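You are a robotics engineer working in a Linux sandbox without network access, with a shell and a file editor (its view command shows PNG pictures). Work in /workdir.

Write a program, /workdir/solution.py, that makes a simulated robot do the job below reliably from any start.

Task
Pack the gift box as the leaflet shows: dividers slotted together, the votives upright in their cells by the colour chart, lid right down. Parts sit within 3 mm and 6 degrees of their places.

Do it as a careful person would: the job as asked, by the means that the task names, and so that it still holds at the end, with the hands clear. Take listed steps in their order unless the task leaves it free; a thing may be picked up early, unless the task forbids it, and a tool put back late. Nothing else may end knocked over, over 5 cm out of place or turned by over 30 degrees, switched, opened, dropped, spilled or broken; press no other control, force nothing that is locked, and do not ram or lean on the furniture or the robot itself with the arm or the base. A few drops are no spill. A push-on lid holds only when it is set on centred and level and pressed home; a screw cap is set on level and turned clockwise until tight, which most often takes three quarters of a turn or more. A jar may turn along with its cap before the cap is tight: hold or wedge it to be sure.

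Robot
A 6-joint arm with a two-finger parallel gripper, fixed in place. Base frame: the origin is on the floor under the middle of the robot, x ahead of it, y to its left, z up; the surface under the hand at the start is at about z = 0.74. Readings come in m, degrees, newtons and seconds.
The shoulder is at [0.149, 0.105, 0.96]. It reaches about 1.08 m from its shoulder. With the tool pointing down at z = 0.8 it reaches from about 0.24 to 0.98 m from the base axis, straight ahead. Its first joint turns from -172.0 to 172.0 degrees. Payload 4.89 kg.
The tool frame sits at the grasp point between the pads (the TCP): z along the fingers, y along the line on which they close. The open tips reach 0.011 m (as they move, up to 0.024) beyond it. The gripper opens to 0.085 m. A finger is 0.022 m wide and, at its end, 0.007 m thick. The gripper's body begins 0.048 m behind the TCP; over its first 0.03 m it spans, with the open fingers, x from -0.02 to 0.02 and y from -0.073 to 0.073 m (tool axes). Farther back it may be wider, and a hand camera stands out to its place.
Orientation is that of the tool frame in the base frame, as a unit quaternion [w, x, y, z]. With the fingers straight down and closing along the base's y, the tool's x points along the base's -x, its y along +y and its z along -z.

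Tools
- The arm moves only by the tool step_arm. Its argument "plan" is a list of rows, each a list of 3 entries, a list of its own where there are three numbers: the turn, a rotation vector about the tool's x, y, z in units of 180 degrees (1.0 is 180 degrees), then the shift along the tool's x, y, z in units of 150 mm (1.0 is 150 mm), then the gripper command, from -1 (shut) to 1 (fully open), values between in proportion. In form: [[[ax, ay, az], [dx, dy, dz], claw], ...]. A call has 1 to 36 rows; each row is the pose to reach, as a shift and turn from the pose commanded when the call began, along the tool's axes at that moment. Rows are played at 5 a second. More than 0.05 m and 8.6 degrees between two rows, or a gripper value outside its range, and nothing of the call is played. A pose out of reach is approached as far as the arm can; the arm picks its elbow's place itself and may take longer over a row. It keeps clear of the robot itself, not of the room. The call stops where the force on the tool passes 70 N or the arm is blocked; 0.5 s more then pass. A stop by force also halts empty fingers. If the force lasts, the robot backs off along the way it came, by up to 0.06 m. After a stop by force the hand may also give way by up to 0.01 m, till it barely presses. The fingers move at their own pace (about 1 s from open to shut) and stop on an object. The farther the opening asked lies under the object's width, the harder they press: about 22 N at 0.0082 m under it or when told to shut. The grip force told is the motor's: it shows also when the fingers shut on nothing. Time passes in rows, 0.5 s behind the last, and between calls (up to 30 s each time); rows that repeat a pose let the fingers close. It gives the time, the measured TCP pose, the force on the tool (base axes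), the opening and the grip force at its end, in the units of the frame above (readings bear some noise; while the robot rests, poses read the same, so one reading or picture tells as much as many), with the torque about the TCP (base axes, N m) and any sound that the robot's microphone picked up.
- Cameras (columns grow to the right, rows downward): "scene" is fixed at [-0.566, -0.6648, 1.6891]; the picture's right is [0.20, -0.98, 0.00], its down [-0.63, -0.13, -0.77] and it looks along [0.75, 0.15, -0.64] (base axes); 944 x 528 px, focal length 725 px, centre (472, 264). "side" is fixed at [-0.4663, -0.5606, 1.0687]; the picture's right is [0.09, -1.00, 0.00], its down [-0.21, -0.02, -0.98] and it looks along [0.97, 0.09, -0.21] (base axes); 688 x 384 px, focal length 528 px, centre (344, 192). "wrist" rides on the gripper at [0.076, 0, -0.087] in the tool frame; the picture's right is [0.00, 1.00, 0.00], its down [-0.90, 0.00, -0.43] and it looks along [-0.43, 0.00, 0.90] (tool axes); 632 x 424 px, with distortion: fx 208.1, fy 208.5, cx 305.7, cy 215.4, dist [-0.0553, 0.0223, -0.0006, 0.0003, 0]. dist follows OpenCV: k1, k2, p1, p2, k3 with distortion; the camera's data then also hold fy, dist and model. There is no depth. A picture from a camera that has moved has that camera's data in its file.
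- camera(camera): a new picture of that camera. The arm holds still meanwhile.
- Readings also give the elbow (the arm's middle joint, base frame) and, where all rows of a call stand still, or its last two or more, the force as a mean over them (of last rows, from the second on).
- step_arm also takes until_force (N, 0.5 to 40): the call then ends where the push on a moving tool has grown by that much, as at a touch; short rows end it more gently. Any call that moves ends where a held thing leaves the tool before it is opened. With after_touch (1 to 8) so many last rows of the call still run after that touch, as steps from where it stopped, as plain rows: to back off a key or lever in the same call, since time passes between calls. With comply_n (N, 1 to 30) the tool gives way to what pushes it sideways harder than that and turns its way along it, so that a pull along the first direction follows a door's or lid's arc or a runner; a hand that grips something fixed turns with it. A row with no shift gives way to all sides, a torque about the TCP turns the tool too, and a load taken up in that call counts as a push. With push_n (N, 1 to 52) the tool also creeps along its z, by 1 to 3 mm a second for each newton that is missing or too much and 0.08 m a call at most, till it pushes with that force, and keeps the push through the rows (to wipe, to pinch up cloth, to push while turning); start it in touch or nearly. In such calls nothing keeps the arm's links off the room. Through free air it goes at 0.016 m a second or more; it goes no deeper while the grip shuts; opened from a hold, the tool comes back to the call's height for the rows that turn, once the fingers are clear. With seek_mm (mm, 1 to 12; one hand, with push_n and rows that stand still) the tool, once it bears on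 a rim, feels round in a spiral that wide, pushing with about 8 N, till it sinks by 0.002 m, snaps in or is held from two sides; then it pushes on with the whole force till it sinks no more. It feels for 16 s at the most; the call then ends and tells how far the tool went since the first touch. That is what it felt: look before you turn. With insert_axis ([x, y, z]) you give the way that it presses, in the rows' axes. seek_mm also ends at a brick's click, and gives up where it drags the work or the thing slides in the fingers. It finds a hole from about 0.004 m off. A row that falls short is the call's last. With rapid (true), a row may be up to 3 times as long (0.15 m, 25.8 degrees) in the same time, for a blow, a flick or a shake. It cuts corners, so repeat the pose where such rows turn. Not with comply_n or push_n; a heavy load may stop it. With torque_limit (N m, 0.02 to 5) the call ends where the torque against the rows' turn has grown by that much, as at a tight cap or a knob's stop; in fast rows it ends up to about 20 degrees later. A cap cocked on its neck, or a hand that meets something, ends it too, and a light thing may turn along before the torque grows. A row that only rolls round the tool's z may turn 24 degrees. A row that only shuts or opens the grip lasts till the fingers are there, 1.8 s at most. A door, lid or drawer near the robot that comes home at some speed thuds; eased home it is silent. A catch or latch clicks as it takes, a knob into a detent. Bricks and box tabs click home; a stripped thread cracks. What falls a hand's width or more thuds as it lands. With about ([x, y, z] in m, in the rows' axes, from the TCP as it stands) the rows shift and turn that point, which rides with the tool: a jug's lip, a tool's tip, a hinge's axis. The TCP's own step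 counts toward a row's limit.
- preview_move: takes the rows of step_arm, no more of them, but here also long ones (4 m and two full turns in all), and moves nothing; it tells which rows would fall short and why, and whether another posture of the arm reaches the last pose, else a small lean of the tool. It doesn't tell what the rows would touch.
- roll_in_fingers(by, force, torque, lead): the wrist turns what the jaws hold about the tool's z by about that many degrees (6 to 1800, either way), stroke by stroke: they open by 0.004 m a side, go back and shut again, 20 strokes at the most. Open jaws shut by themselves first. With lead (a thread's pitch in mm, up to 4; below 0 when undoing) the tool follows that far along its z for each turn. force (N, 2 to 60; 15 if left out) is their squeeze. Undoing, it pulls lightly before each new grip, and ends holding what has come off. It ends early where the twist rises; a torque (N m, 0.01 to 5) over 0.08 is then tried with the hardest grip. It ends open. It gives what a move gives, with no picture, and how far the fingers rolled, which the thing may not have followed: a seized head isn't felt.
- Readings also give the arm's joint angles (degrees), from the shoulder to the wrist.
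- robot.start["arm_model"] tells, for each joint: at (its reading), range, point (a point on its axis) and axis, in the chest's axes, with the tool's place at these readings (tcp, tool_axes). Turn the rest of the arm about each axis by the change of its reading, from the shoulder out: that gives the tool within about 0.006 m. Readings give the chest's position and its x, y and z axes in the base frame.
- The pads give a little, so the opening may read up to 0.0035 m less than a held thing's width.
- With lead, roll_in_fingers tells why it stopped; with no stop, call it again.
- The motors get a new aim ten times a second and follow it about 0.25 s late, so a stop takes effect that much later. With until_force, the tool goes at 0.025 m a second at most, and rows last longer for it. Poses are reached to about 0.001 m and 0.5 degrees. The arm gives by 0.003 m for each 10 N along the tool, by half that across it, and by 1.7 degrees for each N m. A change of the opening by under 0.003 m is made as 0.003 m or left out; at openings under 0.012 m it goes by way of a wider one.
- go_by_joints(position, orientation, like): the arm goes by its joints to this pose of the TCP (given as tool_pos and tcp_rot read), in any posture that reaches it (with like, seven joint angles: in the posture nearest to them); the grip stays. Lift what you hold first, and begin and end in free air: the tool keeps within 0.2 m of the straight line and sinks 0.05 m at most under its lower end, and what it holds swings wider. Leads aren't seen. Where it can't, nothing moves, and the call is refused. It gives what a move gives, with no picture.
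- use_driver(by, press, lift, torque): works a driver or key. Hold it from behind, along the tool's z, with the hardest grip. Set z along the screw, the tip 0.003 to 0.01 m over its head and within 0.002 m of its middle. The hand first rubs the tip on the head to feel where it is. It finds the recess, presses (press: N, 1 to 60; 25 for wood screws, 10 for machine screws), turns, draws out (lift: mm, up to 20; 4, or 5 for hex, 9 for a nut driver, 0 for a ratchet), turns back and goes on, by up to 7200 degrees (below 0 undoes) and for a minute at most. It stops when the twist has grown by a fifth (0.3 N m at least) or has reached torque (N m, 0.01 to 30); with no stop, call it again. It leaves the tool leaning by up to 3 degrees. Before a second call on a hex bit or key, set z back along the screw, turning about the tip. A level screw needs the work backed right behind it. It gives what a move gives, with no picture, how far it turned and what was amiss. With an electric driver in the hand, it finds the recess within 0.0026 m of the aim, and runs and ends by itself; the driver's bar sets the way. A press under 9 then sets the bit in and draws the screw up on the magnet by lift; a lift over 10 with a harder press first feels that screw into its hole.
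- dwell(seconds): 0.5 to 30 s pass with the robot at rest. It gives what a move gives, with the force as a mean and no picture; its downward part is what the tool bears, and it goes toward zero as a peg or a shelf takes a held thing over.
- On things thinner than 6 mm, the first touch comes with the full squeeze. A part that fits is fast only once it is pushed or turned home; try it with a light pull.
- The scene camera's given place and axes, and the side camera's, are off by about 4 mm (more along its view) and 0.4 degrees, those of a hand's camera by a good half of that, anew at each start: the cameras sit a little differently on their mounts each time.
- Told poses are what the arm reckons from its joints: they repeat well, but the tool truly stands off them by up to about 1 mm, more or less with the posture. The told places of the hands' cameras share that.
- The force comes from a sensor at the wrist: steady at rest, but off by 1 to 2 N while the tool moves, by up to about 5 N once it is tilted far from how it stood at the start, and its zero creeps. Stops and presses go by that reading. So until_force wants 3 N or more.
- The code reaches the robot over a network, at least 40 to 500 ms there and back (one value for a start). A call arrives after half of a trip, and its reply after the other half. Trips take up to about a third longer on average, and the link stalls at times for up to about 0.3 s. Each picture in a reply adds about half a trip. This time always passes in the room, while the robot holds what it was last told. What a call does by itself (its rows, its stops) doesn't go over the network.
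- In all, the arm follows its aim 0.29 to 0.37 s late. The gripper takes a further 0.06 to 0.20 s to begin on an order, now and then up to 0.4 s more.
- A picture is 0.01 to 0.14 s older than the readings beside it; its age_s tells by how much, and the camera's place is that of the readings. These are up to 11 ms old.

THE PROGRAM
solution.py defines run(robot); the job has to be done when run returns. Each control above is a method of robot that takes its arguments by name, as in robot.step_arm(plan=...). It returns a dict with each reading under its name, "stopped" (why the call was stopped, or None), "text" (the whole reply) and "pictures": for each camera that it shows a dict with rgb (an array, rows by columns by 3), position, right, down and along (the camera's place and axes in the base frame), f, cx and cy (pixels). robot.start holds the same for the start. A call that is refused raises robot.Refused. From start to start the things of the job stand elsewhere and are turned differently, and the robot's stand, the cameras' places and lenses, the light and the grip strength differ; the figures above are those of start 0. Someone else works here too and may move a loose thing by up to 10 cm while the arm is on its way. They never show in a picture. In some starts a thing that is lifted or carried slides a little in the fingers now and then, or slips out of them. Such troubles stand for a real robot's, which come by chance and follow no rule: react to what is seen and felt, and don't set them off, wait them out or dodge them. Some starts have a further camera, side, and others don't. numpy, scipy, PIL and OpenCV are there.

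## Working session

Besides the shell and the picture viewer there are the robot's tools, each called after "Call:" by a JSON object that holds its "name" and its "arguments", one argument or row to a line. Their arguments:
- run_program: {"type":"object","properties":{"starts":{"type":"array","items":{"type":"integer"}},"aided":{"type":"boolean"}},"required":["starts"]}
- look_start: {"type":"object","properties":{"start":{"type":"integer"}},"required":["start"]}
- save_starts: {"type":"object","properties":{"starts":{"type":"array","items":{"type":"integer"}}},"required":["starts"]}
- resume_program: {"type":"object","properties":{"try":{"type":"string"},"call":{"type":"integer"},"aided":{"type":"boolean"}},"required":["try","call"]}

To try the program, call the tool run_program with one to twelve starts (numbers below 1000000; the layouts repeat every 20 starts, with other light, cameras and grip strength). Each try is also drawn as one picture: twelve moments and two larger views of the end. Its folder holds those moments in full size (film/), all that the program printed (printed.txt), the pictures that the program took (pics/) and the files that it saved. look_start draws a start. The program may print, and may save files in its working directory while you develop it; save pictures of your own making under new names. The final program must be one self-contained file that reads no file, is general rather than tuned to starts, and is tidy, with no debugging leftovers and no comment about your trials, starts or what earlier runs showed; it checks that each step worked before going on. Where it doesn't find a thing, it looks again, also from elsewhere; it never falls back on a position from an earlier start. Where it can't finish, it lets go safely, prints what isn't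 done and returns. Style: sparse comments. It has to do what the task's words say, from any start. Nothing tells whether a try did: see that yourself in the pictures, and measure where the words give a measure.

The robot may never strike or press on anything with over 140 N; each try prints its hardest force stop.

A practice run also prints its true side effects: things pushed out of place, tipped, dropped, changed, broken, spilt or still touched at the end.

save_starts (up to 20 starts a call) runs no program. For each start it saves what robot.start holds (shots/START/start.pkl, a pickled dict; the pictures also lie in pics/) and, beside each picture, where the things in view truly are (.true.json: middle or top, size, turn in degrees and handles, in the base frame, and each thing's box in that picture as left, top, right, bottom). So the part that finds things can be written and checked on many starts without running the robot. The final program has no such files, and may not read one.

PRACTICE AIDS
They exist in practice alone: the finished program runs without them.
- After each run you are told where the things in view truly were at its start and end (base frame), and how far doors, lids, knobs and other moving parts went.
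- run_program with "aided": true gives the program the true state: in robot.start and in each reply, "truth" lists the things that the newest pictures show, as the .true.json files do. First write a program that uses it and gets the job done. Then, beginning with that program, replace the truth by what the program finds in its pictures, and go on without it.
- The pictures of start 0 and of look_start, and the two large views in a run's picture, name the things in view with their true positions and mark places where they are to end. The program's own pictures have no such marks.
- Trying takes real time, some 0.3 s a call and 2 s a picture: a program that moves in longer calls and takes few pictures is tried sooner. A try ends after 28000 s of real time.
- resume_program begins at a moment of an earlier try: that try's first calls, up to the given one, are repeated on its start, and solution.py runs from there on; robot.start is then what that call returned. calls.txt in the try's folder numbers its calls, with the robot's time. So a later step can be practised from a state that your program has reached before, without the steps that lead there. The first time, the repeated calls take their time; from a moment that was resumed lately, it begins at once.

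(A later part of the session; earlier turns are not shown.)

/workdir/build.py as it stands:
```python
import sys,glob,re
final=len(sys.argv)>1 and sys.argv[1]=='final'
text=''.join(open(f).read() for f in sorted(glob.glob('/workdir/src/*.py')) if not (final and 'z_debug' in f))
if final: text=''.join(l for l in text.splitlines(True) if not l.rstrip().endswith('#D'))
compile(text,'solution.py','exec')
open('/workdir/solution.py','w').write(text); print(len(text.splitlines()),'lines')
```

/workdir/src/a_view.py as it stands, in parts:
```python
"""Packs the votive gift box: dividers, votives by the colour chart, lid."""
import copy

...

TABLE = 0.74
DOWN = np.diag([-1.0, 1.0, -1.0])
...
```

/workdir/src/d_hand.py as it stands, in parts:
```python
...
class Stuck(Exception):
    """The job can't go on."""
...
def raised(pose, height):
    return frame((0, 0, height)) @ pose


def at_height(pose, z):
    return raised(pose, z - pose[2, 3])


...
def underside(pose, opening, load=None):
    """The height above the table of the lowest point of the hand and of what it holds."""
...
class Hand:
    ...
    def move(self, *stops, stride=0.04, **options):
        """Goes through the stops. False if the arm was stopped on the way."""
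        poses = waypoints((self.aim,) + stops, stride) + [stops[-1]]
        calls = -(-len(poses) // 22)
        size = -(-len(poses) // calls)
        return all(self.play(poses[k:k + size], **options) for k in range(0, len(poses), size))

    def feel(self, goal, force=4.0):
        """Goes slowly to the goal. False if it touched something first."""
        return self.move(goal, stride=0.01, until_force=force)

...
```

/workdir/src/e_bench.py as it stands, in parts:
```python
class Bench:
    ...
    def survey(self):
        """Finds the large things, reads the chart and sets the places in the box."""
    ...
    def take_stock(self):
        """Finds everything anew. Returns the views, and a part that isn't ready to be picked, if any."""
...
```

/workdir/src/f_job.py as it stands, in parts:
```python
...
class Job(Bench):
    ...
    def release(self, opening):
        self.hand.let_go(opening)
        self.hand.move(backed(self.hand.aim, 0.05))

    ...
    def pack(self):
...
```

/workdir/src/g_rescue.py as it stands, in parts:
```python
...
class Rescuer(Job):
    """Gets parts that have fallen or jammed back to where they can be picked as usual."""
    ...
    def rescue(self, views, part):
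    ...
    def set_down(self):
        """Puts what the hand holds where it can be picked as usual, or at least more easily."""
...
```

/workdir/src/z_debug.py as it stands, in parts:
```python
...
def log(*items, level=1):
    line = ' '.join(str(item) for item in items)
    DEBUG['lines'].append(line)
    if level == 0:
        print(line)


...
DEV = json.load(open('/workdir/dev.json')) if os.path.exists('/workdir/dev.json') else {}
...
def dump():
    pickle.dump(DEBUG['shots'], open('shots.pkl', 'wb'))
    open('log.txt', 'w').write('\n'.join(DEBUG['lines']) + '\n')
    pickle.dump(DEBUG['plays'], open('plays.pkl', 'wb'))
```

View /workdir/pics/a.png

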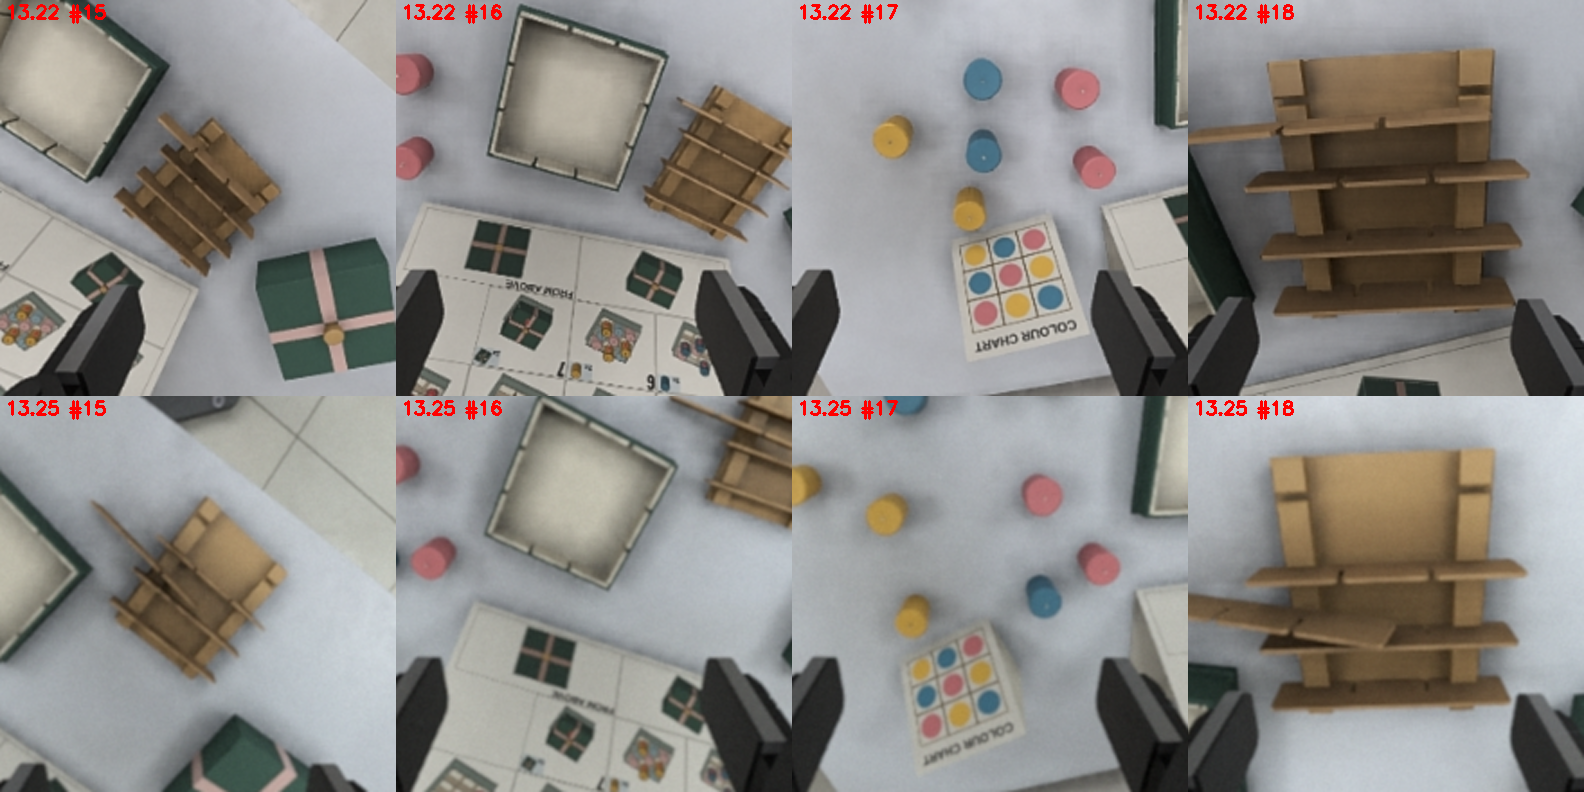

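```bash
cd /workdir && cat > src/h_run.py <<'E'

    def attempt(self):
        """Takes the job one stage further. True once it is done."""
        if self.hand.load:
            self.set_down()
        if not self.places:
            self.survey()
        views, stray = self.take_stock()
        if stray:
            self.rescue(views, stray)
            return False
        if DEV.get('stop') and not DEV['drop']:  #D
            raise Stuck('all is ready again')  #D
        self.pack()
        return True

    def withdraw(self):
        """Lowers whatever is still held until it touches, lets go of it and lifts the hand clear."""
        hand = self.hand
        if hand.load:
            hand.feel(raised(hand.aim, -0.005 - underside(hand.aim, hand.width, hand.load)))
            self.release(hand.grip + 0.014)
        hand.move(at_height(hand.aim, max(hand.aim[2, 3], TABLE + 0.25)))

    def left_to_do(self):
        parts = [f'a {place}' for place in self.places if place not in self.packed]
        return ', '.join((parts if self.places else ['the dividers', 'the votives']) + ['the lid'])


def run(robot):
    job = Rescuer(robot)
    for _ in range(ATTEMPTS):
        try:
            if job.attempt():
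                print('The box is packed and its lid is down.')
                break
        except (Setback, robot.Refused) as reason:
            print(f'Setback: {reason}.')
            log('SETBACK', reason, job.hand.reading['t'])  #D
        except Stuck as reason:
            print(f'Giving up: {reason}. Not in place: {job.left_to_do()}.')
            break
        except Exception:  #D
            dump()  #D
            raise  #D
    else:
        print(f'Giving up after too many setbacks. Not in place: {job.left_to_do()}.')
    with contextlib.suppress(Setback, robot.Refused):
        job.withdraw()
    dump()  #D
E
sed -i 's/^import copy/import contextlib\nimport copy/; s/^TABLE = 0.74/ATTEMPTS = 16\nTABLE = 0.74/' src/a_view.py
echo '{}' > dev.json; python3 build.py
```

```text
1590 lines
```

Call:
{"name": "run_program", "arguments": {
  "starts": [28,29,30,31,32,33,34,35,36,37,38,39],
  "aided": true
}}

```text
start 28: the program ran to its end; ended at 472 s after 252 calls; force stops 0; side effects: none; picture: runs/014_start28/film.png
truly, at the start (base frame, m): gift box middle [0.353, -0.313, 0.76], turned -2.0 degrees; card divider middle [0.465, -0.115, 0.767], turned -127.0 degrees; card divider middle [0.497, -0.139, 0.767], turned -127.0 degrees; card divider middle [0.529, -0.163, 0.767], turned -127.0 degrees; card divider middle [0.561, -0.187, 0.767], turned -127.0 degrees; votive middle [0.202, -0.376, 0.768], turned 47.0 degrees; votive middle [0.24, -0.461, 0.768], turned -165.0 degrees; votive middle [0.308, -0.508, 0.768], turned 4.0 degrees; votive middle [0.141, -0.414, 0.768], turned -168.0 degrees; votive middle [0.25, -0.577, 0.768], turned -116.0 degrees; votive middle [0.332, -0.626, 0.768], turned 21.0 degrees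; votive middle [0.176, -0.514, 0.768], turned 10.0 degrees; votive middle [0.084, -0.476, 0.768], turned 59.0 degrees; votive middle [0.122, -0.552, 0.768], turned 134.0 degrees; gift lid middle [0.775, -0.075, 0.782], turned 142.0 degrees; colour chart middle [0.29, -0.767, 0.809], turned -139.0 degrees
truly, at the end (base frame, m): gift box middle [0.353, -0.316, 0.76], turned -2.0 degrees; card divider middle [0.377, -0.317, 0.763], turned 87.0 degrees; card divider middle [0.329, -0.315, 0.763], turned 87.0 degrees; card divider middle [0.351, -0.339, 0.763], turned 178.0 degrees; card divider middle [0.354, -0.292, 0.763], turned 178.0 degrees; votive middle [0.397, -0.365, 0.776], turned 97.0 degrees; votive middle [0.352, -0.315, 0.776], turned -135.0 degrees; votive middle [0.307, -0.267, 0.776], turned 31.0 degrees; votive middle [0.402, -0.271, 0.776], turned -127.0 degrees; votive middle [0.35, -0.364, 0.776], turned -82.0 degrees; votive middle [0.305, -0.313, 0.776], turned 51.0 degrees; votive middle [0.4, -0.317, 0.776], turned 58.0 degrees; votive middle [0.355, -0.269, 0.776], turned 106.0 degrees; votive middle [0.303, -0.362, 0.776], turned 179.0 degrees; gift lid middle [0.352, -0.316, 0.79], turned 87.0 degrees; divider rack middle [0.513, -0.151, 0.751], turned -127.0 degrees
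The box is packed and its lid is down.

start 29: the program ran to its end; ended at 703 s after 475 calls; force stops 0; side effects: none; picture: runs/014_start29/film.png
truly, at the start (base frame, m): gift box middle [0.445, -0.329, 0.76], turned 63.0 degrees; card divider middle [0.508, -0.097, 0.767], turned -141.0 degrees; card divider middle [0.533, -0.128, 0.767], turned -141.0 degrees; card divider middle [0.558, -0.159, 0.767], turned -141.0 degrees; card divider middle [0.583, -0.19, 0.767], turned -141.0 degrees; votive middle [0.298, -0.411, 0.768], turned -122.0 degrees; votive middle [0.366, -0.476, 0.768], turned -10.0 degrees; votive middle [0.436, -0.568, 0.768], turned -110.0 degrees; votive middle [0.233, -0.462, 0.768], turned 80.0 degrees; votive middle [0.273, -0.585, 0.768], turned -116.0 degrees; votive middle [0.35, -0.626, 0.768], turned 82.0 degrees; votive middle [0.14, -0.542, 0.768], turned 94.0 degrees; votive middle [0.202, -0.683, 0.768], turned 41.0 degrees; votive middle [0.286, -0.695, 0.768], turned -49.0 degrees; gift lid middle [0.822, -0.074, 0.782], turned 134.0 degrees; divider rack middle [0.545, -0.143, 0.751], turned -141.0 degrees
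truly, at the end (base frame, m): gift box middle [0.445, -0.329, 0.76], turned 63.0 degrees; card divider middle [0.467, -0.34, 0.763], turned 64.0 degrees; card divider middle [0.424, -0.318, 0.763], turned 64.0 degrees; card divider middle [0.435, -0.35, 0.763], turned 153.0 degrees; card divider middle [0.456, -0.308, 0.763], turned 153.0 degrees; votive middle [0.446, -0.328, 0.776], turned -124.0 degrees; votive middle [0.466, -0.393, 0.776], turned -14.0 degrees; votive middle [0.423, -0.265, 0.776], turned -114.0 degrees; votive middle [0.509, -0.307, 0.776], turned 89.0 degrees; votive middle [0.424, -0.371, 0.776], turned -107.0 degrees; votive middle [0.403, -0.307, 0.776], turned 87.0 degrees; votive middle [0.488, -0.35, 0.776], turned 112.0 degrees; votive middle [0.383, -0.349, 0.776], turned 58.0 degrees; votive middle [0.466, -0.287, 0.776], turned -38.0 degrees; gift lid middle [0.822, -0.074, 0.782], turned 134.0 degrees; divider rack middle [0.543, -0.141, 0.751], turned -141.0 degrees
Setback: the blue votive is not where it was.
Setback: the lid is not where it was.
Setback: the lid is not where it was.
Setback: the lid is not where it was.
Setback: the lid is not where it was.
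Setback: the lid is not where it was.
Setback: the lid is not where it was.
Setback: the lid is not where it was.
Setback: the lid is not where it was.
Setback: the lid is not where it was.
Setback: the lid is not where it was.
Setback: the lid is not where it was.
Setback: the lid is not where it was.
Setback: the lid is not where it was.
Setback: the lid is not where it was.
Setback: the lid is not where it was.
Giving up after too many setbacks. Not in place: the lid.

start 30: the program ran to its end; ended at 470 s after 249 calls; force stops 0; side effects: none; picture: runs/014_start30/film.png
truly, at the start (base frame, m): gift box middle [0.448, -0.226, 0.76], turned -157.0 degrees; card divider middle [0.65, -0.082, 0.767], turned -144.0 degrees; card divider middle [0.674, -0.114, 0.767], turned -144.0 degrees; card divider middle [0.697, -0.146, 0.767], turned -144.0 degrees; card divider middle [0.721, -0.178, 0.767], turned -144.0 degrees; votive middle [0.267, -0.327, 0.768], turned -114.0 degrees; votive middle [0.372, -0.363, 0.768], turned 53.0 degrees; votive middle [0.517, -0.402, 0.768], turned 56.0 degrees; votive middle [0.221, -0.403, 0.768], turned -173.0 degrees; votive middle [0.326, -0.466, 0.768], turned 84.0 degrees; votive middle [0.421, -0.436, 0.768], turned 90.0 degrees; votive middle [0.157, -0.497, 0.768], turned 64.0 degrees; votive middle [0.258, -0.538, 0.768], turned 148.0 degrees; votive middle [0.239, -0.615, 0.768], turned -174.0 degrees; gift lid middle [0.848, 0.049, 0.782], turned 175.0 degrees; divider rack middle [0.685, -0.13, 0.751], turned -144.0 degrees
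truly, at the end (base frame, m): gift box middle [0.45, -0.229, 0.76], turned -158.0 degrees; card divider middle [0.459, -0.251, 0.763], turned -158.0 degrees; card divider middle [0.441, -0.207, 0.763], turned -158.0 degrees; card divider middle [0.428, -0.238, 0.763], turned 112.0 degrees; card divider middle [0.472, -0.22, 0.763], turned 112.0 degrees; votive middle [0.475, -0.167, 0.776], turned -71.0 degrees; votive middle [0.423, -0.292, 0.776], turned 120.0 degrees; votive middle [0.449, -0.229, 0.776], turned 87.0 degrees; votive middle [0.431, -0.185, 0.776], turned -119.0 degrees; votive middle [0.406, -0.247, 0.776], turned 131.0 degrees; votive middle [0.512, -0.255, 0.776], turned 128.0 degrees; votive middle [0.493, -0.212, 0.776], turned 129.0 degrees; votive middle [0.468, -0.274, 0.776], turned -155.0 degrees; votive middle [0.388, -0.203, 0.776], turned -113.0 degrees; gift lid middle [0.451, -0.229, 0.79], turned 112.0 degrees; divider rack middle [0.686, -0.131, 0.751], turned -143.0 degrees
The box is packed and its lid is down.

start 31: the program ran to its end; ended at 447 s after 280 calls; force stops 0; side effects: none; picture: runs/014_start31/film.png
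truly, at the start (base frame, m): gift box middle [0.606, -0.364, 0.76], turned -54.0 degrees; card divider middle [0.692, -0.189, 0.767], turned -135.0 degrees; card divider middle [0.72, -0.217, 0.767], turned -135.0 degrees; card divider middle [0.748, -0.245, 0.767], turned -135.0 degrees; card divider middle [0.777, -0.274, 0.767], turned -135.0 degrees; votive middle [0.381, -0.357, 0.768], turned -134.0 degrees; votive middle [0.46, -0.495, 0.768], turned -156.0 degrees; votive middle [0.594, -0.551, 0.768], turned -75.0 degrees; votive middle [0.338, -0.444, 0.768], turned 43.0 degrees; votive middle [0.391, -0.528, 0.768], turned -165.0 degrees; votive middle [0.48, -0.629, 0.768], turned -32.0 degrees; votive middle [0.288, -0.529, 0.768], turned -24.0 degrees; votive middle [0.313, -0.605, 0.768], turned -132.0 degrees; votive middle [0.39, -0.677, 0.768], turned -62.0 degrees; gift lid middle [0.891, 0.037, 0.782], turned -61.0 degrees; divider rack middle [0.734, -0.231, 0.751], turned -135.0 degrees
truly, at the end (base frame, m): gift box middle [0.607, -0.365, 0.76], turned -53.0 degrees; card divider middle [0.621, -0.384, 0.763], turned -143.0 degrees; card divider middle [0.592, -0.346, 0.763], turned -143.0 degrees; card divider middle [0.588, -0.38, 0.763], turned 127.0 degrees; card divider middle [0.626, -0.351, 0.763], turned 127.0 degrees; votive middle [0.615, -0.298, 0.776], turned -84.0 degrees; votive middle [0.606, -0.366, 0.776], turned -102.0 degrees; votive middle [0.596, -0.432, 0.776], turned -25.0 degrees; votive middle [0.567, -0.395, 0.776], turned 102.0 degrees; votive middle [0.673, -0.374, 0.776], turned -105.0 degrees; votive middle [0.578, -0.328, 0.776], turned 27.0 degrees; votive middle [0.635, -0.403, 0.776], turned 44.0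 degrees; votive middle [0.644, -0.337, 0.776], turned -63.0 degrees; votive middle [0.54, -0.357, 0.776], turned 5.0 degrees; gift lid middle [0.607, -0.366, 0.79], turned -143.0 degrees; divider rack middle [0.734, -0.231, 0.751], turned -135.0 degrees
Setback: the lid is not where it was.
Setback: the lid is not where it was.
The box is packed and its lid is down.

start 32: the program ran to its end; ended at 1076 s after 662 calls; force stops 0; side effects: none; picture: runs/014_start32/film.png
truly, at the start (base frame, m): gift box middle [0.416, -0.362, 0.76], turned 139.0 degrees; card divider middle [0.48, -0.169, 0.767], turned -129.0 degrees; card divider middle [0.511, -0.194, 0.767], turned -129.0 degrees; card divider middle [0.542, -0.219, 0.767], turned -129.0 degrees; card divider middle [0.573, -0.245, 0.767], turned -129.0 degrees; votive middle [0.234, -0.438, 0.768], turned 86.0 degrees; votive middle [0.358, -0.499, 0.768], turned 134.0 degrees; votive middle [0.357, -0.594, 0.768], turned 18.0 degrees; votive middle [0.201, -0.349, 0.768], turned -26.0 degrees; votive middle [0.149, -0.481, 0.768], turned 24.0 degrees; votive middle [0.291, -0.54, 0.768], turned 32.0 degrees; votive middle [0.034, -0.614, 0.768], turned -20.0 degrees; votive middle [0.201, -0.529, 0.768], turned 16.0 degrees; votive middle [0.285, -0.709, 0.768], turned -148.0 degrees; gift lid middle [0.769, -0.1, 0.782], turned -95.0 degrees
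truly, at the end (base frame, m): gift box middle [0.416, -0.364, 0.76], turned 138.0 degrees; card divider middle [0.434, -0.381, 0.763], turned 48.0 degrees; card divider middle [0.399, -0.348, 0.763], turned 48.0 degrees; card divider middle [0.4, -0.382, 0.763], turned 138.0 degrees; card divider middle [0.433, -0.347, 0.763], turned 138.0 degrees; votive middle [0.417, -0.365, 0.776], turned 78.0 degrees; votive middle [0.42, -0.431, 0.776], turned 116.0 degrees; votive middle [0.413, -0.297, 0.776], turned 5.0 degrees; votive middle [0.384, -0.4, 0.776], turned -38.0 degrees; votive middle [0.283, -0.529, 0.768], turned 2.0 degrees; votive middle [0.484, -0.361, 0.776], turned 21.0 degrees; votive middle [0.348, -0.367, 0.776], turned -6.0 degrees; votive middle [0.452, -0.396, 0.776], turned 13.0 degrees; votive middle [0.449, -0.329, 0.776], turned -153.0 degrees; gift lid middle [0.769, -0.1, 0.782], turned -95.0 degrees; colour chart middle [0.37, -0.778, 0.809], turned -130.0 degrees
Setback: a votive does not sit right.
STRAY blue votive (0.3824,-0.3345,0.7495) yaw 39.09 tilt 4.0 [6447. 6437. 6430.] #73 [truth-est [-0.6  0.7 -1.5] yaw 0.0 tilt 0]
Setback: there is no room to take hold of the blue votive.
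STRAY blue votive (0.3826,-0.3333,0.7496) yaw 153.63 tilt 2.8 [6410. 6400. 6392.] #81 [truth-est [-0.7  0.3 -1.5] yaw 0.0 tilt 0]
GRIP  3.0 0.058 [0.    0.    0.054] lean 3
Setback: a votive does not sit right.
STRAY blue votive (0.3822,-0.3326,0.7496) yaw -115.36 tilt 2.0 [6364. 6361. 6358.] #103 [truth-est [-0.3  0.3 -1.6] yaw 0.0 tilt 0]
GRIP  3.0 0.058 [0.    0.    0.054] lean 2
Setback: the lid is not where it was.
STRAY blue votive (0.3868,-0.3372,0.7499) yaw 82.49 tilt 9.2 [6345. 6344. 6337.] #127 [truth-est [-2.1  1.7 -1.5] yaw 0.0 tilt 0]
Setback: there is no room to take hold of the blue votive.
STRAY blue votive (0.3839,-0.3327,0.7495) yaw 150.49 tilt 2.2 [6381. 6373. 6368.] #135 [truth-est [-0.9  0.2 -1.4] yaw 0.0 tilt 0]
GRIP  3.0 0.058 [0.    0.    0.054] lean 2
Setback: the lid is not where it was.
STRAY blue votive (0.3832,-0.3328,0.7491) yaw -5.49 tilt 2.8 [6372. 6362. 6359.] #159 [truth-est [-1.  -0.  -1.1] yaw 0.0 tilt 0]
Setback: there is no room to take hold of the blue votive.
STRAY blue votive (0.3832,-0.3336,0.7493) yaw -122.85 tilt 3.6 [6440. 6430. 6421.] #167 [truth-est [-1.   0.3 -1.3] yaw 0.0 tilt 0]
GRIP  2.8 0.058 [-0.003 -0.002  0.054] lean 18
Setback: the fingers touched something.
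STRAY blue votive (0.3826,-0.3344,0.7495) yaw -117.77 tilt 4.0 [6473. 6468. 6465.] #176 [truth-est [-0.8  0.6 -1.4] yaw 0.0 tilt 0]
GRIP  3.0 0.058 [0.    0.    0.054] lean 4
Setback: a votive does not sit right.
STRAY blue votive (0.3841,-0.3360,0.7496) yaw -136.95 tilt 6.8 [6407. 6406. 6406.] #198 [truth-est [-0.6  1.  -1.4] yaw 0.0 tilt 0]
GRIP  3.0 0.058 [0.    0.    0.054] lean 7
Setback: the fingers touched something.
STRAY blue votive (0.3831,-0.3329,0.7493) yaw 172.71 tilt 2.6 [6444. 6439. 6430.] #207 [truth-est [-0.2  0.  -1.3] yaw 0.0 tilt 0]
GRIP  2.8 0.058 [0.004 0.001 0.054] lean 17
Setback: the fingers touched something.
STRAY blue votive (0.3829,-0.3331,0.7494) yaw -119.54 tilt 2.4 [6422. 6413. 6406.] #216 [truth-est [-0.2  0.1 -1.4] yaw 0.0 tilt 0]
GRIP  3.0 0.058 [0.    0.    0.054] lean 2
Giving up after too many setbacks. Not in place: a blue votive, the lid.

start 33: the program ran to its end; ended at 428 s after 252 calls; force stops 0; side effects: none; picture: runs/014_start33/film.png
truly, at the start (base frame, m): gift box middle [0.506, -0.323, 0.76], turned -130.0 degrees; card divider middle [0.541, -0.09, 0.767], turned -127.0 degrees; card divider middle [0.574, -0.113, 0.767], turned -127.0 degrees; card divider middle [0.606, -0.137, 0.767], turned -127.0 degrees; card divider middle [0.638, -0.161, 0.767], turned -127.0 degrees; votive middle [0.289, -0.312, 0.768], turned -142.0 degrees; votive middle [0.35, -0.411, 0.768], turned -57.0 degrees; votive middle [0.42, -0.451, 0.768], turned -28.0 degrees; votive middle [0.261, -0.45, 0.768], turned 41.0 degrees; votive middle [0.354, -0.499, 0.768], turned 122.0 degrees; votive middle [0.472, -0.611, 0.768], turned -178.0 degrees; votive middle [0.224, -0.518, 0.768], turned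 -139.0 degrees; votive middle [0.225, -0.676, 0.768], turned -145.0 degrees; votive middle [0.351, -0.623, 0.768], turned -134.0 degrees; gift lid middle [0.883, -0.037, 0.782], turned -77.0 degrees
truly, at the end (base frame, m): gift box middle [0.503, -0.322, 0.76], turned -131.0 degrees; card divider middle [0.522, -0.338, 0.763], turned 49.0 degrees; card divider middle [0.485, -0.307, 0.763], turned 49.0 degrees; card divider middle [0.488, -0.341, 0.763], turned 139.0 degrees; card divider middle [0.52, -0.304, 0.763], turned 139.0 degrees; votive middle [0.498, -0.254, 0.776], turned -76.0 degrees; votive middle [0.503, -0.322, 0.776], turned -78.0 degrees; votive middle [0.507, -0.389, 0.776], turned -53.0 degrees; votive middle [0.472, -0.358, 0.776], turned 30.0 degrees; votive middle [0.57, -0.317, 0.776], turned -164.0 degrees; votive middle [0.468, -0.29, 0.776], turned 163.0 degrees; votive middle [0.535, -0.286, 0.776], turned -54.0 degrees; votive middle [0.436, -0.326, 0.776], turned -144.0 degrees; votive middle [0.539, -0.354, 0.776], turned -145.0 degrees; gift lid middle [0.504, -0.322, 0.79], turned -131.0 degrees; leaflet middle [0.718, -0.446, 0.873], turned -144.0 degrees
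The box is packed and its lid is down.

start 34: the program ran to its end; ended at 434 s after 258 calls; force stops 0; side effects: none; picture: runs/014_start34/film.png
truly, at the start (base frame, m): gift box middle [0.361, -0.398, 0.76], turned 72.0 degrees; card divider middle [0.489, -0.224, 0.767], turned -106.0 degrees; card divider middle [0.527, -0.236, 0.767], turned -106.0 degrees; card divider middle [0.566, -0.247, 0.767], turned -106.0 degrees; card divider middle [0.604, -0.258, 0.767], turned -106.0 degrees; votive middle [0.168, -0.424, 0.768], turned 56.0 degrees; votive middle [0.226, -0.488, 0.768], turned 29.0 degrees; votive middle [0.298, -0.637, 0.768], turned -129.0 degrees; votive middle [0.093, -0.545, 0.768], turned 21.0 degrees; votive middle [0.286, -0.543, 0.768], turned 137.0 degrees; votive middle [0.216, -0.577, 0.768], turned 65.0 degrees; votive middle [0.089, -0.676, 0.768], turned -96.0 degrees; votive middle [0.161, -0.656, 0.768], turned -53.0 degrees; votive middle [0.192, -0.746, 0.768], turned -73.0 degrees; gift lid middle [0.756, -0.073, 0.782], turned -167.0 degrees
truly, at the end (base frame, m): gift box middle [0.365, -0.398, 0.76], turned 73.0 degrees; card divider middle [0.388, -0.405, 0.763], turned -107.0 degrees; card divider middle [0.342, -0.391, 0.763], turned -107.0 degrees; card divider middle [0.358, -0.421, 0.763], turned -17.0 degrees; card divider middle [0.372, -0.375, 0.763], turned -17.0 degrees; votive middle [0.365, -0.398, 0.776], turned 78.0 degrees; votive middle [0.397, -0.458, 0.776], turned 48.0 degrees; votive middle [0.333, -0.339, 0.776], turned -111.0 degrees; votive middle [0.32, -0.384, 0.776], turned 55.0 degrees; votive middle [0.426, -0.366, 0.776], turned 153.0 degrees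; votive middle [0.351, -0.444, 0.776], turned 82.0 degrees; votive middle [0.306, -0.43, 0.776], turned -60.0 degrees; votive middle [0.411, -0.412, 0.776], turned -24.0 degrees; votive middle [0.38, -0.353, 0.776], turned -44.0 degrees; gift lid middle [0.366, -0.398, 0.79], turned 163.0 degrees; divider rack middle [0.547, -0.241, 0.751], turned -106.0 degrees
Setback: the blue votive is not where it was.
The box is packed and its lid is down.

start 35: the program ran to its end; ended at 1059 s after 685 calls; force stops 0; side effects: none; picture: runs/014_start35/film.png
truly, at the start (base frame, m): gift box middle [0.54, -0.31, 0.76], turned 138.0 degrees; card divider middle [0.637, -0.11, 0.767], turned -154.0 degrees; card divider middle [0.654, -0.146, 0.767], turned -154.0 degrees; card divider middle [0.672, -0.182, 0.767], turned -154.0 degrees; card divider middle [0.69, -0.218, 0.767], turned -154.0 degrees; votive middle [0.42, -0.412, 0.768], turned -72.0 degrees; votive middle [0.458, -0.485, 0.768], turned -42.0 degrees; votive middle [0.516, -0.62, 0.768], turned 55.0 degrees; votive middle [0.318, -0.397, 0.768], turned 44.0 degrees; votive middle [0.284, -0.489, 0.768], turned 97.0 degrees; votive middle [0.427, -0.546, 0.768], turned 16.0 degrees; votive middle [0.216, -0.451, 0.768], turned 159.0 degrees; votive middle [0.291, -0.603, 0.768], turned 157.0 degrees; votive middle [0.365, -0.642, 0.768], turned -97.0 degrees; gift lid middle [0.832, 0.014, 0.782], turned 167.0 degrees; divider rack middle [0.663, -0.164, 0.751], turned -154.0 degrees
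truly, at the end (base frame, m): gift box middle [0.45, -0.268, 0.76], turned 139.0 degrees; card divider middle [0.468, -0.284, 0.763], turned 49.0 degrees; card divider middle [0.432, -0.252, 0.763], turned 49.0 degrees; card divider middle [0.434, -0.286, 0.763], turned 139.0 degrees; card divider middle [0.467, -0.25, 0.763], turned 139.0 degrees; votive middle [0.454, -0.335, 0.776], turned -83.0 degrees; votive middle [0.45, -0.268, 0.776], turned -66.0 degrees; votive middle [0.446, -0.201, 0.776], turned 128.0 degrees; votive middle [0.518, -0.264, 0.776], turned 114.0 degrees; votive middle [0.419, -0.304, 0.776], turned 86.0 degrees; votive middle [0.415, -0.237, 0.776], turned 77.0 degrees; votive middle [0.486, -0.3, 0.776], turned 153.0 degrees; votive middle [0.482, -0.232, 0.776], turned -120.0 degrees; votive middle [0.383, -0.273, 0.776], turned -107.0 degrees; gift lid middle [0.832, 0.014, 0.782], turned 167.0 degrees; divider rack middle [0.663, -0.163, 0.751], turned -154.0 degrees
Setback: the views of the box do not agree.
Setback: a votive does not sit right.
STRAY blue votive (0.4219,-0.2423,0.7510) yaw -97.76 tilt 14.2 [5514. 5500. 5487.] #86 [truth-est [-2.7  1.8 -2.1] yaw 0.0 tilt 0]
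Setback: there is no room to take hold of the blue votive.
STRAY blue votive (0.4240,-0.2395,0.7508) yaw 170.73 tilt 14.9 [5515. 5502. 5491.] #98 [truth-est [-3.3  0.8 -1.9] yaw 0.0 tilt 0]
GRIP  2.8 0.058 [-0.004 -0.001  0.054] lean 7
Setback: a votive does not sit right.
STRAY blue votive (0.4226,-0.2410,0.7507) yaw -98.46 tilt 13.0 [5608. 5605. 5603.] #128 [truth-est [-2.6  1.3 -2. ] yaw 0.0 tilt 0]
Setback: there is no room to take hold of the blue votive.
STRAY blue votive (0.4214,-0.2416,0.7509) yaw -16.17 tilt 12.2 [5573. 5572. 5559.] #140 [truth-est [-2.2  1.5 -2.2] yaw 0.0 tilt 0]
Setback: there is no room to take hold of the blue votive.
STRAY blue votive (0.4255,-0.2367,0.7514) yaw 174.97 tilt 14.7 [5572. 5569. 5547.] #152 [truth-est [-3.4 -0.2 -2.5] yaw 0.0 tilt 0]
Setback: there is no room to take hold of the blue votive.
STRAY blue votive (0.4248,-0.2385,0.7510) yaw -90.92 tilt 14.0 [5551. 5535. 5533.] #164 [truth-est [-3.3  0.5 -2.1] yaw 0.0 tilt 0]
Setback: there is no room to take hold of the blue votive.
STRAY blue votive (0.4249,-0.2352,0.7501) yaw -117.65 tilt 13.7 [5533. 5528. 5524.] #176 [truth-est [-3.3 -0.6 -1.3] yaw 0.0 tilt 0]
Setback: there is no room to take hold of the blue votive.
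STRAY blue votive (0.4220,-0.2323,0.7503) yaw -112.49 tilt 11.1 [5567. 5563. 5543.] #188 [truth-est [-2.  -1.7 -1.8] yaw 0.0 tilt 0]
GRIP  2.5 0.047 [0.    0.    0.054] lean 11
Setback: a votive does not sit right.
STRAY blue votive (0.4247,-0.2381,0.7509) yaw -163.74 tilt 14.2 [5576. 5572. 5553.] #218 [truth-est [-3.1 -0.7 -2.1] yaw 0.0 tilt 0]
Setback: there is no room to take hold of the blue votive.
STRAY blue votive (0.4217,-0.2414,0.7506) yaw -10.52 tilt 12.4 [5568. 5568. 5564.] #230 [truth-est [-2.3  0.5 -1.9] yaw 0.0 tilt 0]
Setback: there is no room to take hold of the blue votive.
STRAY blue votive (0.4245,-0.2386,0.7507) yaw 158.28 tilt 14.0 [5561. 5558. 5549.] #242 [truth-est [-3.  -0.5 -1.9] yaw 0.0 tilt 0]
Setback: there is no room to take hold of the blue votive.
STRAY blue votive (0.4198,-0.2398,0.7499) yaw 173.19 tilt 9.1 [5612. 5585. 5566.] #254 [truth-est [-1.5 -0.2 -1.5] yaw 0.0 tilt 0]
Setback: there is no room to take hold of the blue votive.
Giving up after too many setbacks. Not in place: a blue votive, the lid.

start 36: the program ran to its end; ended at 926 s after 477 calls; force stops 0; side effects: none; picture: runs/014_start36/film.png
truly, at the start (base frame, m): gift box middle [0.49, -0.306, 0.76], turned -141.0 degrees; card divider middle [0.544, -0.095, 0.767], turned -136.0 degrees; card divider middle [0.572, -0.124, 0.767], turned -136.0 degrees; card divider middle [0.6, -0.153, 0.767], turned -136.0 degrees; card divider middle [0.628, -0.181, 0.767], turned -136.0 degrees; votive middle [0.259, -0.385, 0.768], turned -12.0 degrees; votive middle [0.314, -0.447, 0.768], turned -16.0 degrees; votive middle [0.438, -0.445, 0.768], turned 54.0 degrees; votive middle [0.224, -0.549, 0.768], turned -127.0 degrees; votive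 middle [0.316, -0.552, 0.768], turned -87.0 degrees; votive middle [0.402, -0.574, 0.768], turned -60.0 degrees; votive middle [0.19, -0.413, 0.768], turned -150.0 degrees; votive middle [0.254, -0.602, 0.768], turned 49.0 degrees; votive middle [0.203, -0.673, 0.768], turned 165.0 degrees; gift lid middle [0.803, -0.017, 0.782], turned -99.0 degrees; divider rack middle [0.586, -0.138, 0.751], turned -136.0 degrees
truly, at the end (base frame, m): gift box middle [0.491, -0.304, 0.76], turned -140.0 degrees; card divider middle [0.506, -0.323, 0.763], turned -140.0 degrees; card divider middle [0.475, -0.286, 0.763], turned -140.0 degrees; card divider middle [0.472, -0.32, 0.763], turned 130.0 degrees; card divider middle [0.509, -0.289, 0.763], turned 130.0 degrees; votive middle [0.497, -0.237, 0.776], turned 53.0 degrees; votive middle [0.491, -0.304, 0.776], turned 48.0 degrees; votive middle [0.485, -0.371, 0.776], turned 124.0 degrees; votive middle [0.46, -0.267, 0.776], turned -49.0 degrees; votive middle [0.454, -0.335, 0.776], turned -17.0 degrees; votive middle [0.557, -0.31, 0.776], turned 5.0 degrees; votive middle [0.52, -0.341, 0.776], turned -75.0 degrees; votive middle [0.527, -0.273, 0.776], turned 126.0 degrees; votive middle [0.424, -0.299, 0.776], turned -112.0 degrees; gift lid middle [0.803, -0.017, 0.782], turned -99.0 degrees; divider rack middle [0.586, -0.138, 0.751], turned -136.0 degrees
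Setback: the lid is not where it was.
Setback: the lid is not where it was.
Setback: the lid is not where it was.
Setback: the lid is not where it was.
Setback: the lid is not where it was.
Setback: the lid is not where it was.
Setback: the lid is not where it was.
Setback: the lid is not where it was.
Setback: the lid is not where it was.
Setback: the lid is not where it was.
Setback: the lid is not where it was.
Setback: the lid is not where it was.
Setback: the lid is not where it was.
Setback: the lid is not where it was.
Setback: the lid is not where it was.
Setback: the lid is not where it was.
Giving up after too many setbacks. Not in place: the lid.

start 37: the program ran to its end; ended at 702 s after 440 calls; force stops 0; side effects: none; picture: runs/014_start37/film.png
truly, at the start (base frame, m): gift box middle [0.533, -0.327, 0.76], turned 42.0 degrees; card divider middle [0.663, -0.113, 0.767], turned -153.0 degrees; card divider middle [0.682, -0.149, 0.767], turned -153.0 degrees; card divider middle [0.7, -0.184, 0.767], turned -153.0 degrees; card divider middle [0.719, -0.22, 0.767], turned -153.0 degrees; votive middle [0.339, -0.369, 0.768], turned -101.0 degrees; votive middle [0.448, -0.424, 0.768], turned 74.0 degrees; votive middle [0.586, -0.461, 0.768], turned -50.0 degrees; votive middle [0.284, -0.454, 0.768], turned 73.0 degrees; votive middle [0.393, -0.471, 0.768], turned 145.0 degrees; votive middle [0.464, -0.536, 0.768], turned -3.0 degrees; votive middle [0.215, -0.543, 0.768], turned -75.0 degrees; votive middle [0.297, -0.642, 0.768], turned -171.0 degrees; votive middle [0.402, -0.573, 0.768], turned -7.0 degrees; gift lid middle [0.908, -0.027, 0.782], turned -67.0 degrees
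truly, at the end (base frame, m): gift box middle [0.536, -0.327, 0.76], turned 42.0 degrees; card divider middle [0.552, -0.345, 0.763], turned -138.0 degrees; card divider middle [0.52, -0.309, 0.763], turned -138.0 degrees; card divider middle [0.518, -0.343, 0.763], turned 132.0 degrees; card divider middle [0.554, -0.311, 0.763], turned 132.0 degrees; votive middle [0.539, -0.261, 0.776], turned -40.0 degrees; votive middle [0.532, -0.394, 0.776], turned 69.0 degrees; votive middle [0.536, -0.328, 0.776], turned 0.0 degrees; votive middle [0.504, -0.291, 0.776], turned 142.0 degrees; votive middle [0.603, -0.331, 0.776], turned -152.0 degrees; votive middle [0.5, -0.358, 0.776], turned 58.0 degrees; votive middle [0.571, -0.295, 0.776], turned 5.0 degrees; votive middle [0.469, -0.324, 0.776], turned -94.0 degrees; votive middle [0.568, -0.361, 0.776], turned 57.0 degrees; gift lid middle [0.537, -0.326, 0.79], turned -138.0 degrees; divider rack middle [0.691, -0.166, 0.751], turned -153.0 degrees
Setback: the pink votive slipped out of the fingers.
Setback: the lid is not where it was.
Setback: the lid is not where it was.
Setback: the lid is not where it was.
Setback: the lid is not where it was.
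Setback: the lid is not where it was.
Setback: the lid is not where it was.
Setback: the lid is not where it was.
Setback: the lid is not where it was.
Setback: the lid is not where it was.
Setback: the lid is not where it was.
Setback: the lid is not where it was.
The box is packed and its lid is down.

start 38: the program ran to its end; ended at 606 s after 312 calls; force stops 0; side effects: none; picture: runs/014_start38/film.png
truly, at the start (base frame, m): gift box middle [0.592, -0.454, 0.76], turned -130.0 degrees; card divider middle [0.647, -0.208, 0.767], turned -135.0 degrees; card divider middle [0.675, -0.236, 0.767], turned -135.0 degrees; card divider middle [0.704, -0.265, 0.767], turned -135.0 degrees; card divider middle [0.732, -0.293, 0.767], turned -135.0 degrees; votive middle [0.377, -0.469, 0.768], turned -149.0 degrees; votive middle [0.441, -0.588, 0.768], turned -146.0 degrees; votive middle [0.484, -0.53, 0.768], turned 141.0 degrees; votive middle [0.302, -0.423, 0.768], turned 60.0 degrees; votive middle [0.317, -0.585, 0.768], turned -44.0 degrees; votive middle [0.491, -0.629, 0.768], turned -54.0 degrees; votive middle [0.192, -0.556, 0.768], turned 160.0 degrees; votive middle [0.248, -0.615, 0.768], turned 15.0 degrees; votive middle [0.298, -0.767, 0.768], turned -128.0 degrees; gift lid middle [0.936, -0.187, 0.782], turned -65.0 degrees
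truly, at the end (base frame, m): gift box middle [0.595, -0.455, 0.76], turned -130.0 degrees; card divider middle [0.613, -0.47, 0.763], turned 50.0 degrees; card divider middle [0.577, -0.44, 0.763], turned 50.0 degrees; card divider middle [0.58, -0.473, 0.763], turned 140.0 degrees; card divider middle [0.61, -0.437, 0.763], turned 140.0 degrees; votive middle [0.591, -0.388, 0.776], turned -167.0 degrees; votive middle [0.596, -0.455, 0.776], turned -163.0 degrees; votive middle [0.601, -0.522, 0.776], turned 133.0 degrees; votive middle [0.565, -0.491, 0.776], turned 45.0 degrees; votive middle [0.56, -0.425, 0.776], turned -52.0 degrees; votive middle [0.663, -0.45, 0.776], turned -79.0 degrees; votive middle [0.627, -0.418, 0.776], turned 160.0 degrees; votive middle [0.633, -0.486, 0.776], turned 12.0 degrees; votive middle [0.529, -0.461, 0.776], turned -130.0 degrees; gift lid middle [0.596, -0.455, 0.79], turned -130.0 degrees; leaflet middle [0.812, -0.6, 0.873], turned -129.0 degrees
Setback: the blue votive is not where it was.
Setback: the lid is not where it was.
Setback: the lid is not where it was.
Setback: the lid is not where it was.
The box is packed and its lid is down.

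start 39: the program ran to its end; ended at 848 s after 514 calls; force stops 0; side effects: none; picture: runs/014_start39/film.png
truly, at the start (base frame, m): gift box middle [0.451, -0.384, 0.76], turned 137.0 degrees; card divider middle [0.487, -0.119, 0.767], turned -130.0 degrees; card divider middle [0.517, -0.145, 0.767], turned -130.0 degrees; card divider middle [0.548, -0.171, 0.767], turned -130.0 degrees; card divider middle [0.579, -0.196, 0.767], turned -130.0 degrees; votive middle [0.287, -0.442, 0.768], turned 37.0 degrees; votive middle [0.517, -0.525, 0.768], turned 40.0 degrees; votive middle [0.36, -0.532, 0.768], turned 99.0 degrees; votive middle [0.231, -0.47, 0.768], turned 53.0 degrees; votive middle [0.172, -0.514, 0.768], turned -10.0 degrees; votive middle [0.282, -0.582, 0.768], turned 73.0 degrees; votive middle [0.072, -0.531, 0.768], turned -32.0 degrees; votive middle [0.308, -0.679, 0.768], turned 64.0 degrees; votive middle [0.263, -0.745, 0.768], turned 90.0 degrees; gift lid middle [0.861, -0.112, 0.782], turned 154.0 degrees; divider rack middle [0.533, -0.158, 0.751], turned -130.0 degrees
truly, at the end (base frame, m): gift box middle [0.453, -0.386, 0.76], turned 136.0 degrees; card divider middle [0.471, -0.403, 0.763], turned 46.0 degrees; card divider middle [0.436, -0.37, 0.763], turned 46.0 degrees; card divider middle [0.437, -0.404, 0.763], turned 136.0 degrees; card divider middle [0.47, -0.37, 0.763], turned 136.0 degrees; votive middle [0.453, -0.318, 0.776], turned 65.0 degrees; votive middle [0.455, -0.453, 0.776], turned 11.0 degrees; votive middle [0.454, -0.386, 0.776], turned 81.0 degrees; votive middle [0.521, -0.386, 0.776], turned 42.0 degrees; votive middle [0.42, -0.352, 0.776], turned 53.0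 degrees; votive middle [0.42, -0.42, 0.776], turned 63.0 degrees; votive middle [0.386, -0.387, 0.776], turned -25.0 degrees; votive middle [0.487, -0.42, 0.776], turned 55.0 degrees; votive middle [0.487, -0.352, 0.776], turned 86.0 degrees; gift lid middle [0.861, -0.112, 0.782], turned 154.0 degrees; divider rack middle [0.533, -0.158, 0.751], turned -130.0 degrees
Setback: the lid is not where it was.
Setback: the lid is not where it was.
Setback: the lid is not where it was.
Setback: the lid is not where it was.
Setback: the lid is not where it was.
Setback: the lid is not where it was.
Setback: the lid is not where it was.
Setback: the lid is not where it was.
Setback: the lid is not where it was.
Setback: the lid is not where it was.
Setback: the lid is not where it was.
STRAY blue votive (0.4210,-0.3552,0.7494) yaw -78.10 tilt 3.9 [6112. 6109. 6097.] #145 [truth-est [-1.   0.6 -1.3] yaw 0.0 tilt 0]
GRIP  3.0 0.058 [0.    0.    0.054] lean 4
Setback: the lid is not where it was.
Setback: the lid is not where it was.
Setback: the lid is not where it was.
Setback: the lid is not where it was.
Giving up after too many setbacks. Not in place: the lid.
```

```bash
cd /workdir && for s in 28 29 30 31 33 36 37 38 39; do echo == $s; grep -E 'sight lid|^lid [0-9]' runs/014_start$s*/log.txt | sed -n '2,7p' | cut -c1-170; done; grep -h 'sits' runs/014_*/log.txt | awk '{ if ($4<0.7 || $5<0.8) print }' | cut -c1-150 | head -20
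```

```text
== 28
lid 0.71 (0.7790,-0.0740,0.7400) yaw 54.00 tilt 0.0
lid 0.98 (0.7772,-0.0758,0.7408) yaw 52.37 tilt 0.3
  sight lid 0.97 [-1.2  0.8  0. ] 0.0 #67 [truth-est [-1. -0.  0.] yaw -0.5 tilt 0]
  sight lid 0.63 [-0.4  0.4  0. ] 0.0 #68 [truth-est [-0.6 -0.5  0. ] yaw -0.4 tilt 0]
== 29
lid 0.66 (0.8246,-0.0734,0.7400) yaw 42.00 tilt 0.0
lid 0.96 (0.8217,-0.0721,0.7411) yaw 44.12 tilt 0.5
lid 0.66 (0.8256,-0.0734,0.7400) yaw 42.00 tilt 0.0
lid 0.96 (0.8219,-0.0721,0.7410) yaw 44.16 tilt 0.5
  sight lid 0.96 [ 1.  -1.2  0. ] 0.0 #71 [truth-est [-0.8 -0.7  0. ] yaw -0.1 tilt 0]
  sight lid 0.43 [-0.8 -0.   0. ] 0.0 #72 [truth-est [-0.1 -0.7  0. ] yaw -0.1 tilt 0]
== 30
lid 0.66 (0.8534,0.0476,0.7400) yaw 84.00 tilt 0.0
lid 0.96 (0.8514,0.0480,0.7415) yaw 85.07 tilt 0.3
  sight lid 0.94 [-1.5  0.3  0. ] 0.0 #67 [truth-est [-1.9  0.6  0. ] yaw -0.2 tilt 0]
  sight lid 0.72 [-0.4  0.   0. ] 0.0 #68 [truth-est [-1.5  0.6  0. ] yaw -0.3 tilt 0]
== 31
lid 0.65 (0.8905,0.0356,0.7400) yaw 30.00 tilt 0.0
lid 0.97 (0.8919,0.0353,0.7410) yaw 29.16 tilt 0.3
  sight lid 0.95 [-1.2  1.4  0. ] 0.0 #66 [truth-est [0.2 0.3 0. ] yaw -0.3 tilt 0]
  sight lid 0.59 [-0.3 -0.6  0. ] 0.0 #67 [truth-est [0.5 0.9 0. ] yaw -0.3 tilt 0]
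lid 0.64 (0.8906,0.0344,0.7400) yaw 30.00 tilt 0.0
lid 0.97 (0.8920,0.0359,0.7405) yaw 29.22 tilt 0.3
== 33
lid 0.62 (0.8858,-0.0376,0.7400) yaw 12.00 tilt 0.0
lid 0.97 (0.8852,-0.0371,0.7411) yaw 12.99 tilt 0.3
  sight lid 0.93 [-1.8  0.1  0. ] 0.0 #66 [truth-est [-0.4  0.1  0. ] yaw 0.0 tilt 0]
  sight lid 0.66 [-0.  -0.1  0. ] 0.0 #67 [truth-est [-0.3  0.2  0. ] yaw -0.0 tilt 0]
== 36
lid 0.72 (0.8046,-0.0149,0.7400) yaw 84.00 tilt 0.0
lid 0.97 (0.8029,-0.0169,0.7425) yaw 81.26 tilt 0.3
  sight lid 0.78 [0.  0.2 0. ] 0.0 #66 [truth-est [ 0.  -0.4  0. ] yaw -0.3 tilt 0]
  sight lid 0.51 [-0.8  0.6  0. ] 0.0 #67 [truth-est [ 0.9 -0.9  0. ] yaw -0.3 tilt 0]
lid 0.7 (0.8054,-0.0136,0.7400) yaw 84.00 tilt 0.0
lid 0.98 (0.8029,-0.0168,0.7425) yaw 81.25 tilt 0.2
== 37
lid 0.67 (0.9127,-0.0262,0.7400) yaw 24.00 tilt 0.0
lid 0.97 (0.9110,-0.0275,0.7408) yaw 22.26 tilt 0.2
lid 0.67 (0.9104,-0.0259,0.7400) yaw 24.00 tilt 0.0
lid 0.97 (0.9096,-0.0279,0.7418) yaw 22.29 tilt 0.1
  sight lid 0.9 [-1.7  0.9  0. ] 0.0 #72 [truth-est [ 0.1 -0.1  0. ] yaw 0.7 tilt 0]
  sight lid 0.55 [-0.6 -0.3  0. ] 0.0 #73 [truth-est [0.7 0.2 0. ] yaw 0.7 tilt 0]
== 38
lid 0.68 (0.9375,-0.1847,0.7400) yaw 24.00 tilt 0.0
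lid 0.97 (0.9371,-0.1864,0.7416) yaw 25.44 tilt 0.3
lid 0.67 (0.9411,-0.1853,0.7400) yaw 24.00 tilt 0.0
lid 0.96 (0.9370,-0.1863,0.7419) yaw 25.42 tilt 0.4
  sight lid 0.95 [ 0.9 -1.   0. ] 0.0 #71 [truth-est [-1.8  0.3  0. ] yaw -0.5 tilt 0]
  sight lid 0.44 [-0.6  0.1  0. ] 0.0 #72 [truth-est [-1.3  0.2  0. ] yaw -0.5 tilt 0]
== 39
lid 0.72 (0.8618,-0.1095,0.7400) yaw 66.00 tilt 0.0
lid 0.96 (0.8621,-0.1116,0.7417) yaw 63.60 tilt 0.2
  sight lid 0.92 [-0.2 -0.6  0. ] 0.0 #66 [truth-est [-0.8  0.2  0. ] yaw 0.4 tilt 0]
  sight lid 0.59 [-0.3  0.5  0. ] 0.0 #67 [truth-est [-0.5 -0.3  0. ] yaw 0.4 tilt 0]
lid 0.72 (0.8635,-0.1117,0.7400) yaw 66.00 tilt 0.0
lid 0.95 (0.8621,-0.1120,0.7416) yaw 63.58 tilt 0.2
  sits blue votive 0.65 1.0 [-0.1 -0.5] #146 [truth-est [0.2 0.  0.5] yaw 0.0 tilt 0]
  sits blue votive 0.61 1.0 [-0.3  0.5] #66 [truth-est [-1.3 -0.1  0.6] yaw 0.0 tilt 0]
  sits blue votive 0.58 1.0 [-0.3 -0.1] #65 [truth-est [-0.   0.2  0.3] yaw 0.0 tilt 0]
  sits blue votive 0.51 1.0 [-0.9  0.2] #95 [truth-est [ 0.3 -0.2  0.5] yaw 0.0 tilt 0]
  sits blue votive 0.68 1.0 [0.9 0.4] #117 [truth-est [-0.2 -0.3  0.6] yaw 0.0 tilt 0]
  sits blue votive 0.56 1.0 [0.8 0.3] #123 [truth-est [ 0.  -0.2  0.4] yaw 0.0 tilt 0]
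  sits blue votive 0.6 1.0 [-0.   0.3] #149 [truth-est [-0.2 -0.2  0.4] yaw 0.0 tilt 0]
  sits blue votive 0.48 1.0 [-0.1  0.5] #155 [truth-est [-0.1 -0.5  0.4] yaw 0.0 tilt 0]
  sits blue votive 0.52 1.0 [0.1 0.6] #190 [truth-est [ 0.6 -0.5  0.5] yaw 0.0 tilt 0]
  sits blue votive 0.61 1.0 [-0.1  0.8] #65 [truth-est [ 0.9 -0.9  0.4] yaw 0.0 tilt 0]
  sits blue votive 0.59 1.0 [-0.8  0.6] #74 [truth-est [ 0.4 -1.   0.7] yaw 0.0 tilt 0]
  sits blue votive 0.55 1.0 [0.  0.4] #116 [truth-est [ 0.4 -0.6  0.5] yaw 0.0 tilt 0]
  sits blue votive 0.58 1.0 [-0.1  0.4] #206 [truth-est [ 0.5 -1.5  0.5] yaw 0.0 tilt 0]
  sits blue votive 0.66 1.0 [-0.4  1.1] #65 [truth-est [ 0.6 -1.1  0.2] yaw 0.0 tilt 0]
  sits blue votive 0.62 1.0 [-0.5  0.6] #72 [truth-est [-0.  -0.1  0.3] yaw 0.0 tilt 0]
  sits blue votive 0.69 1.0 [-0.5  0.4] #78 [truth-est [-0.2 -0.   0.4] yaw 0.0 tilt 0]
  sits blue votive 0.63 1.0 [-0.5  0.6] #79 [truth-est [-0.1 -0.2  0.3] yaw 0.0 tilt 0]
  sits blue votive 0.64 1.0 [-0.5  0.4] #85 [truth-est [-0.1  0.2  0.5] yaw 0.0 tilt 0]
  sits blue votive 0.66 1.0 [-0.6  0.6] #86 [truth-est [-0.1 -0.1  0.3] yaw 0.0 tilt 0]
  sits blue votive 0.63 1.0 [-0.4  0.5] #92 [truth-est [ 0.1 -0.2  0.5] yaw 0.0 tilt 0]
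```

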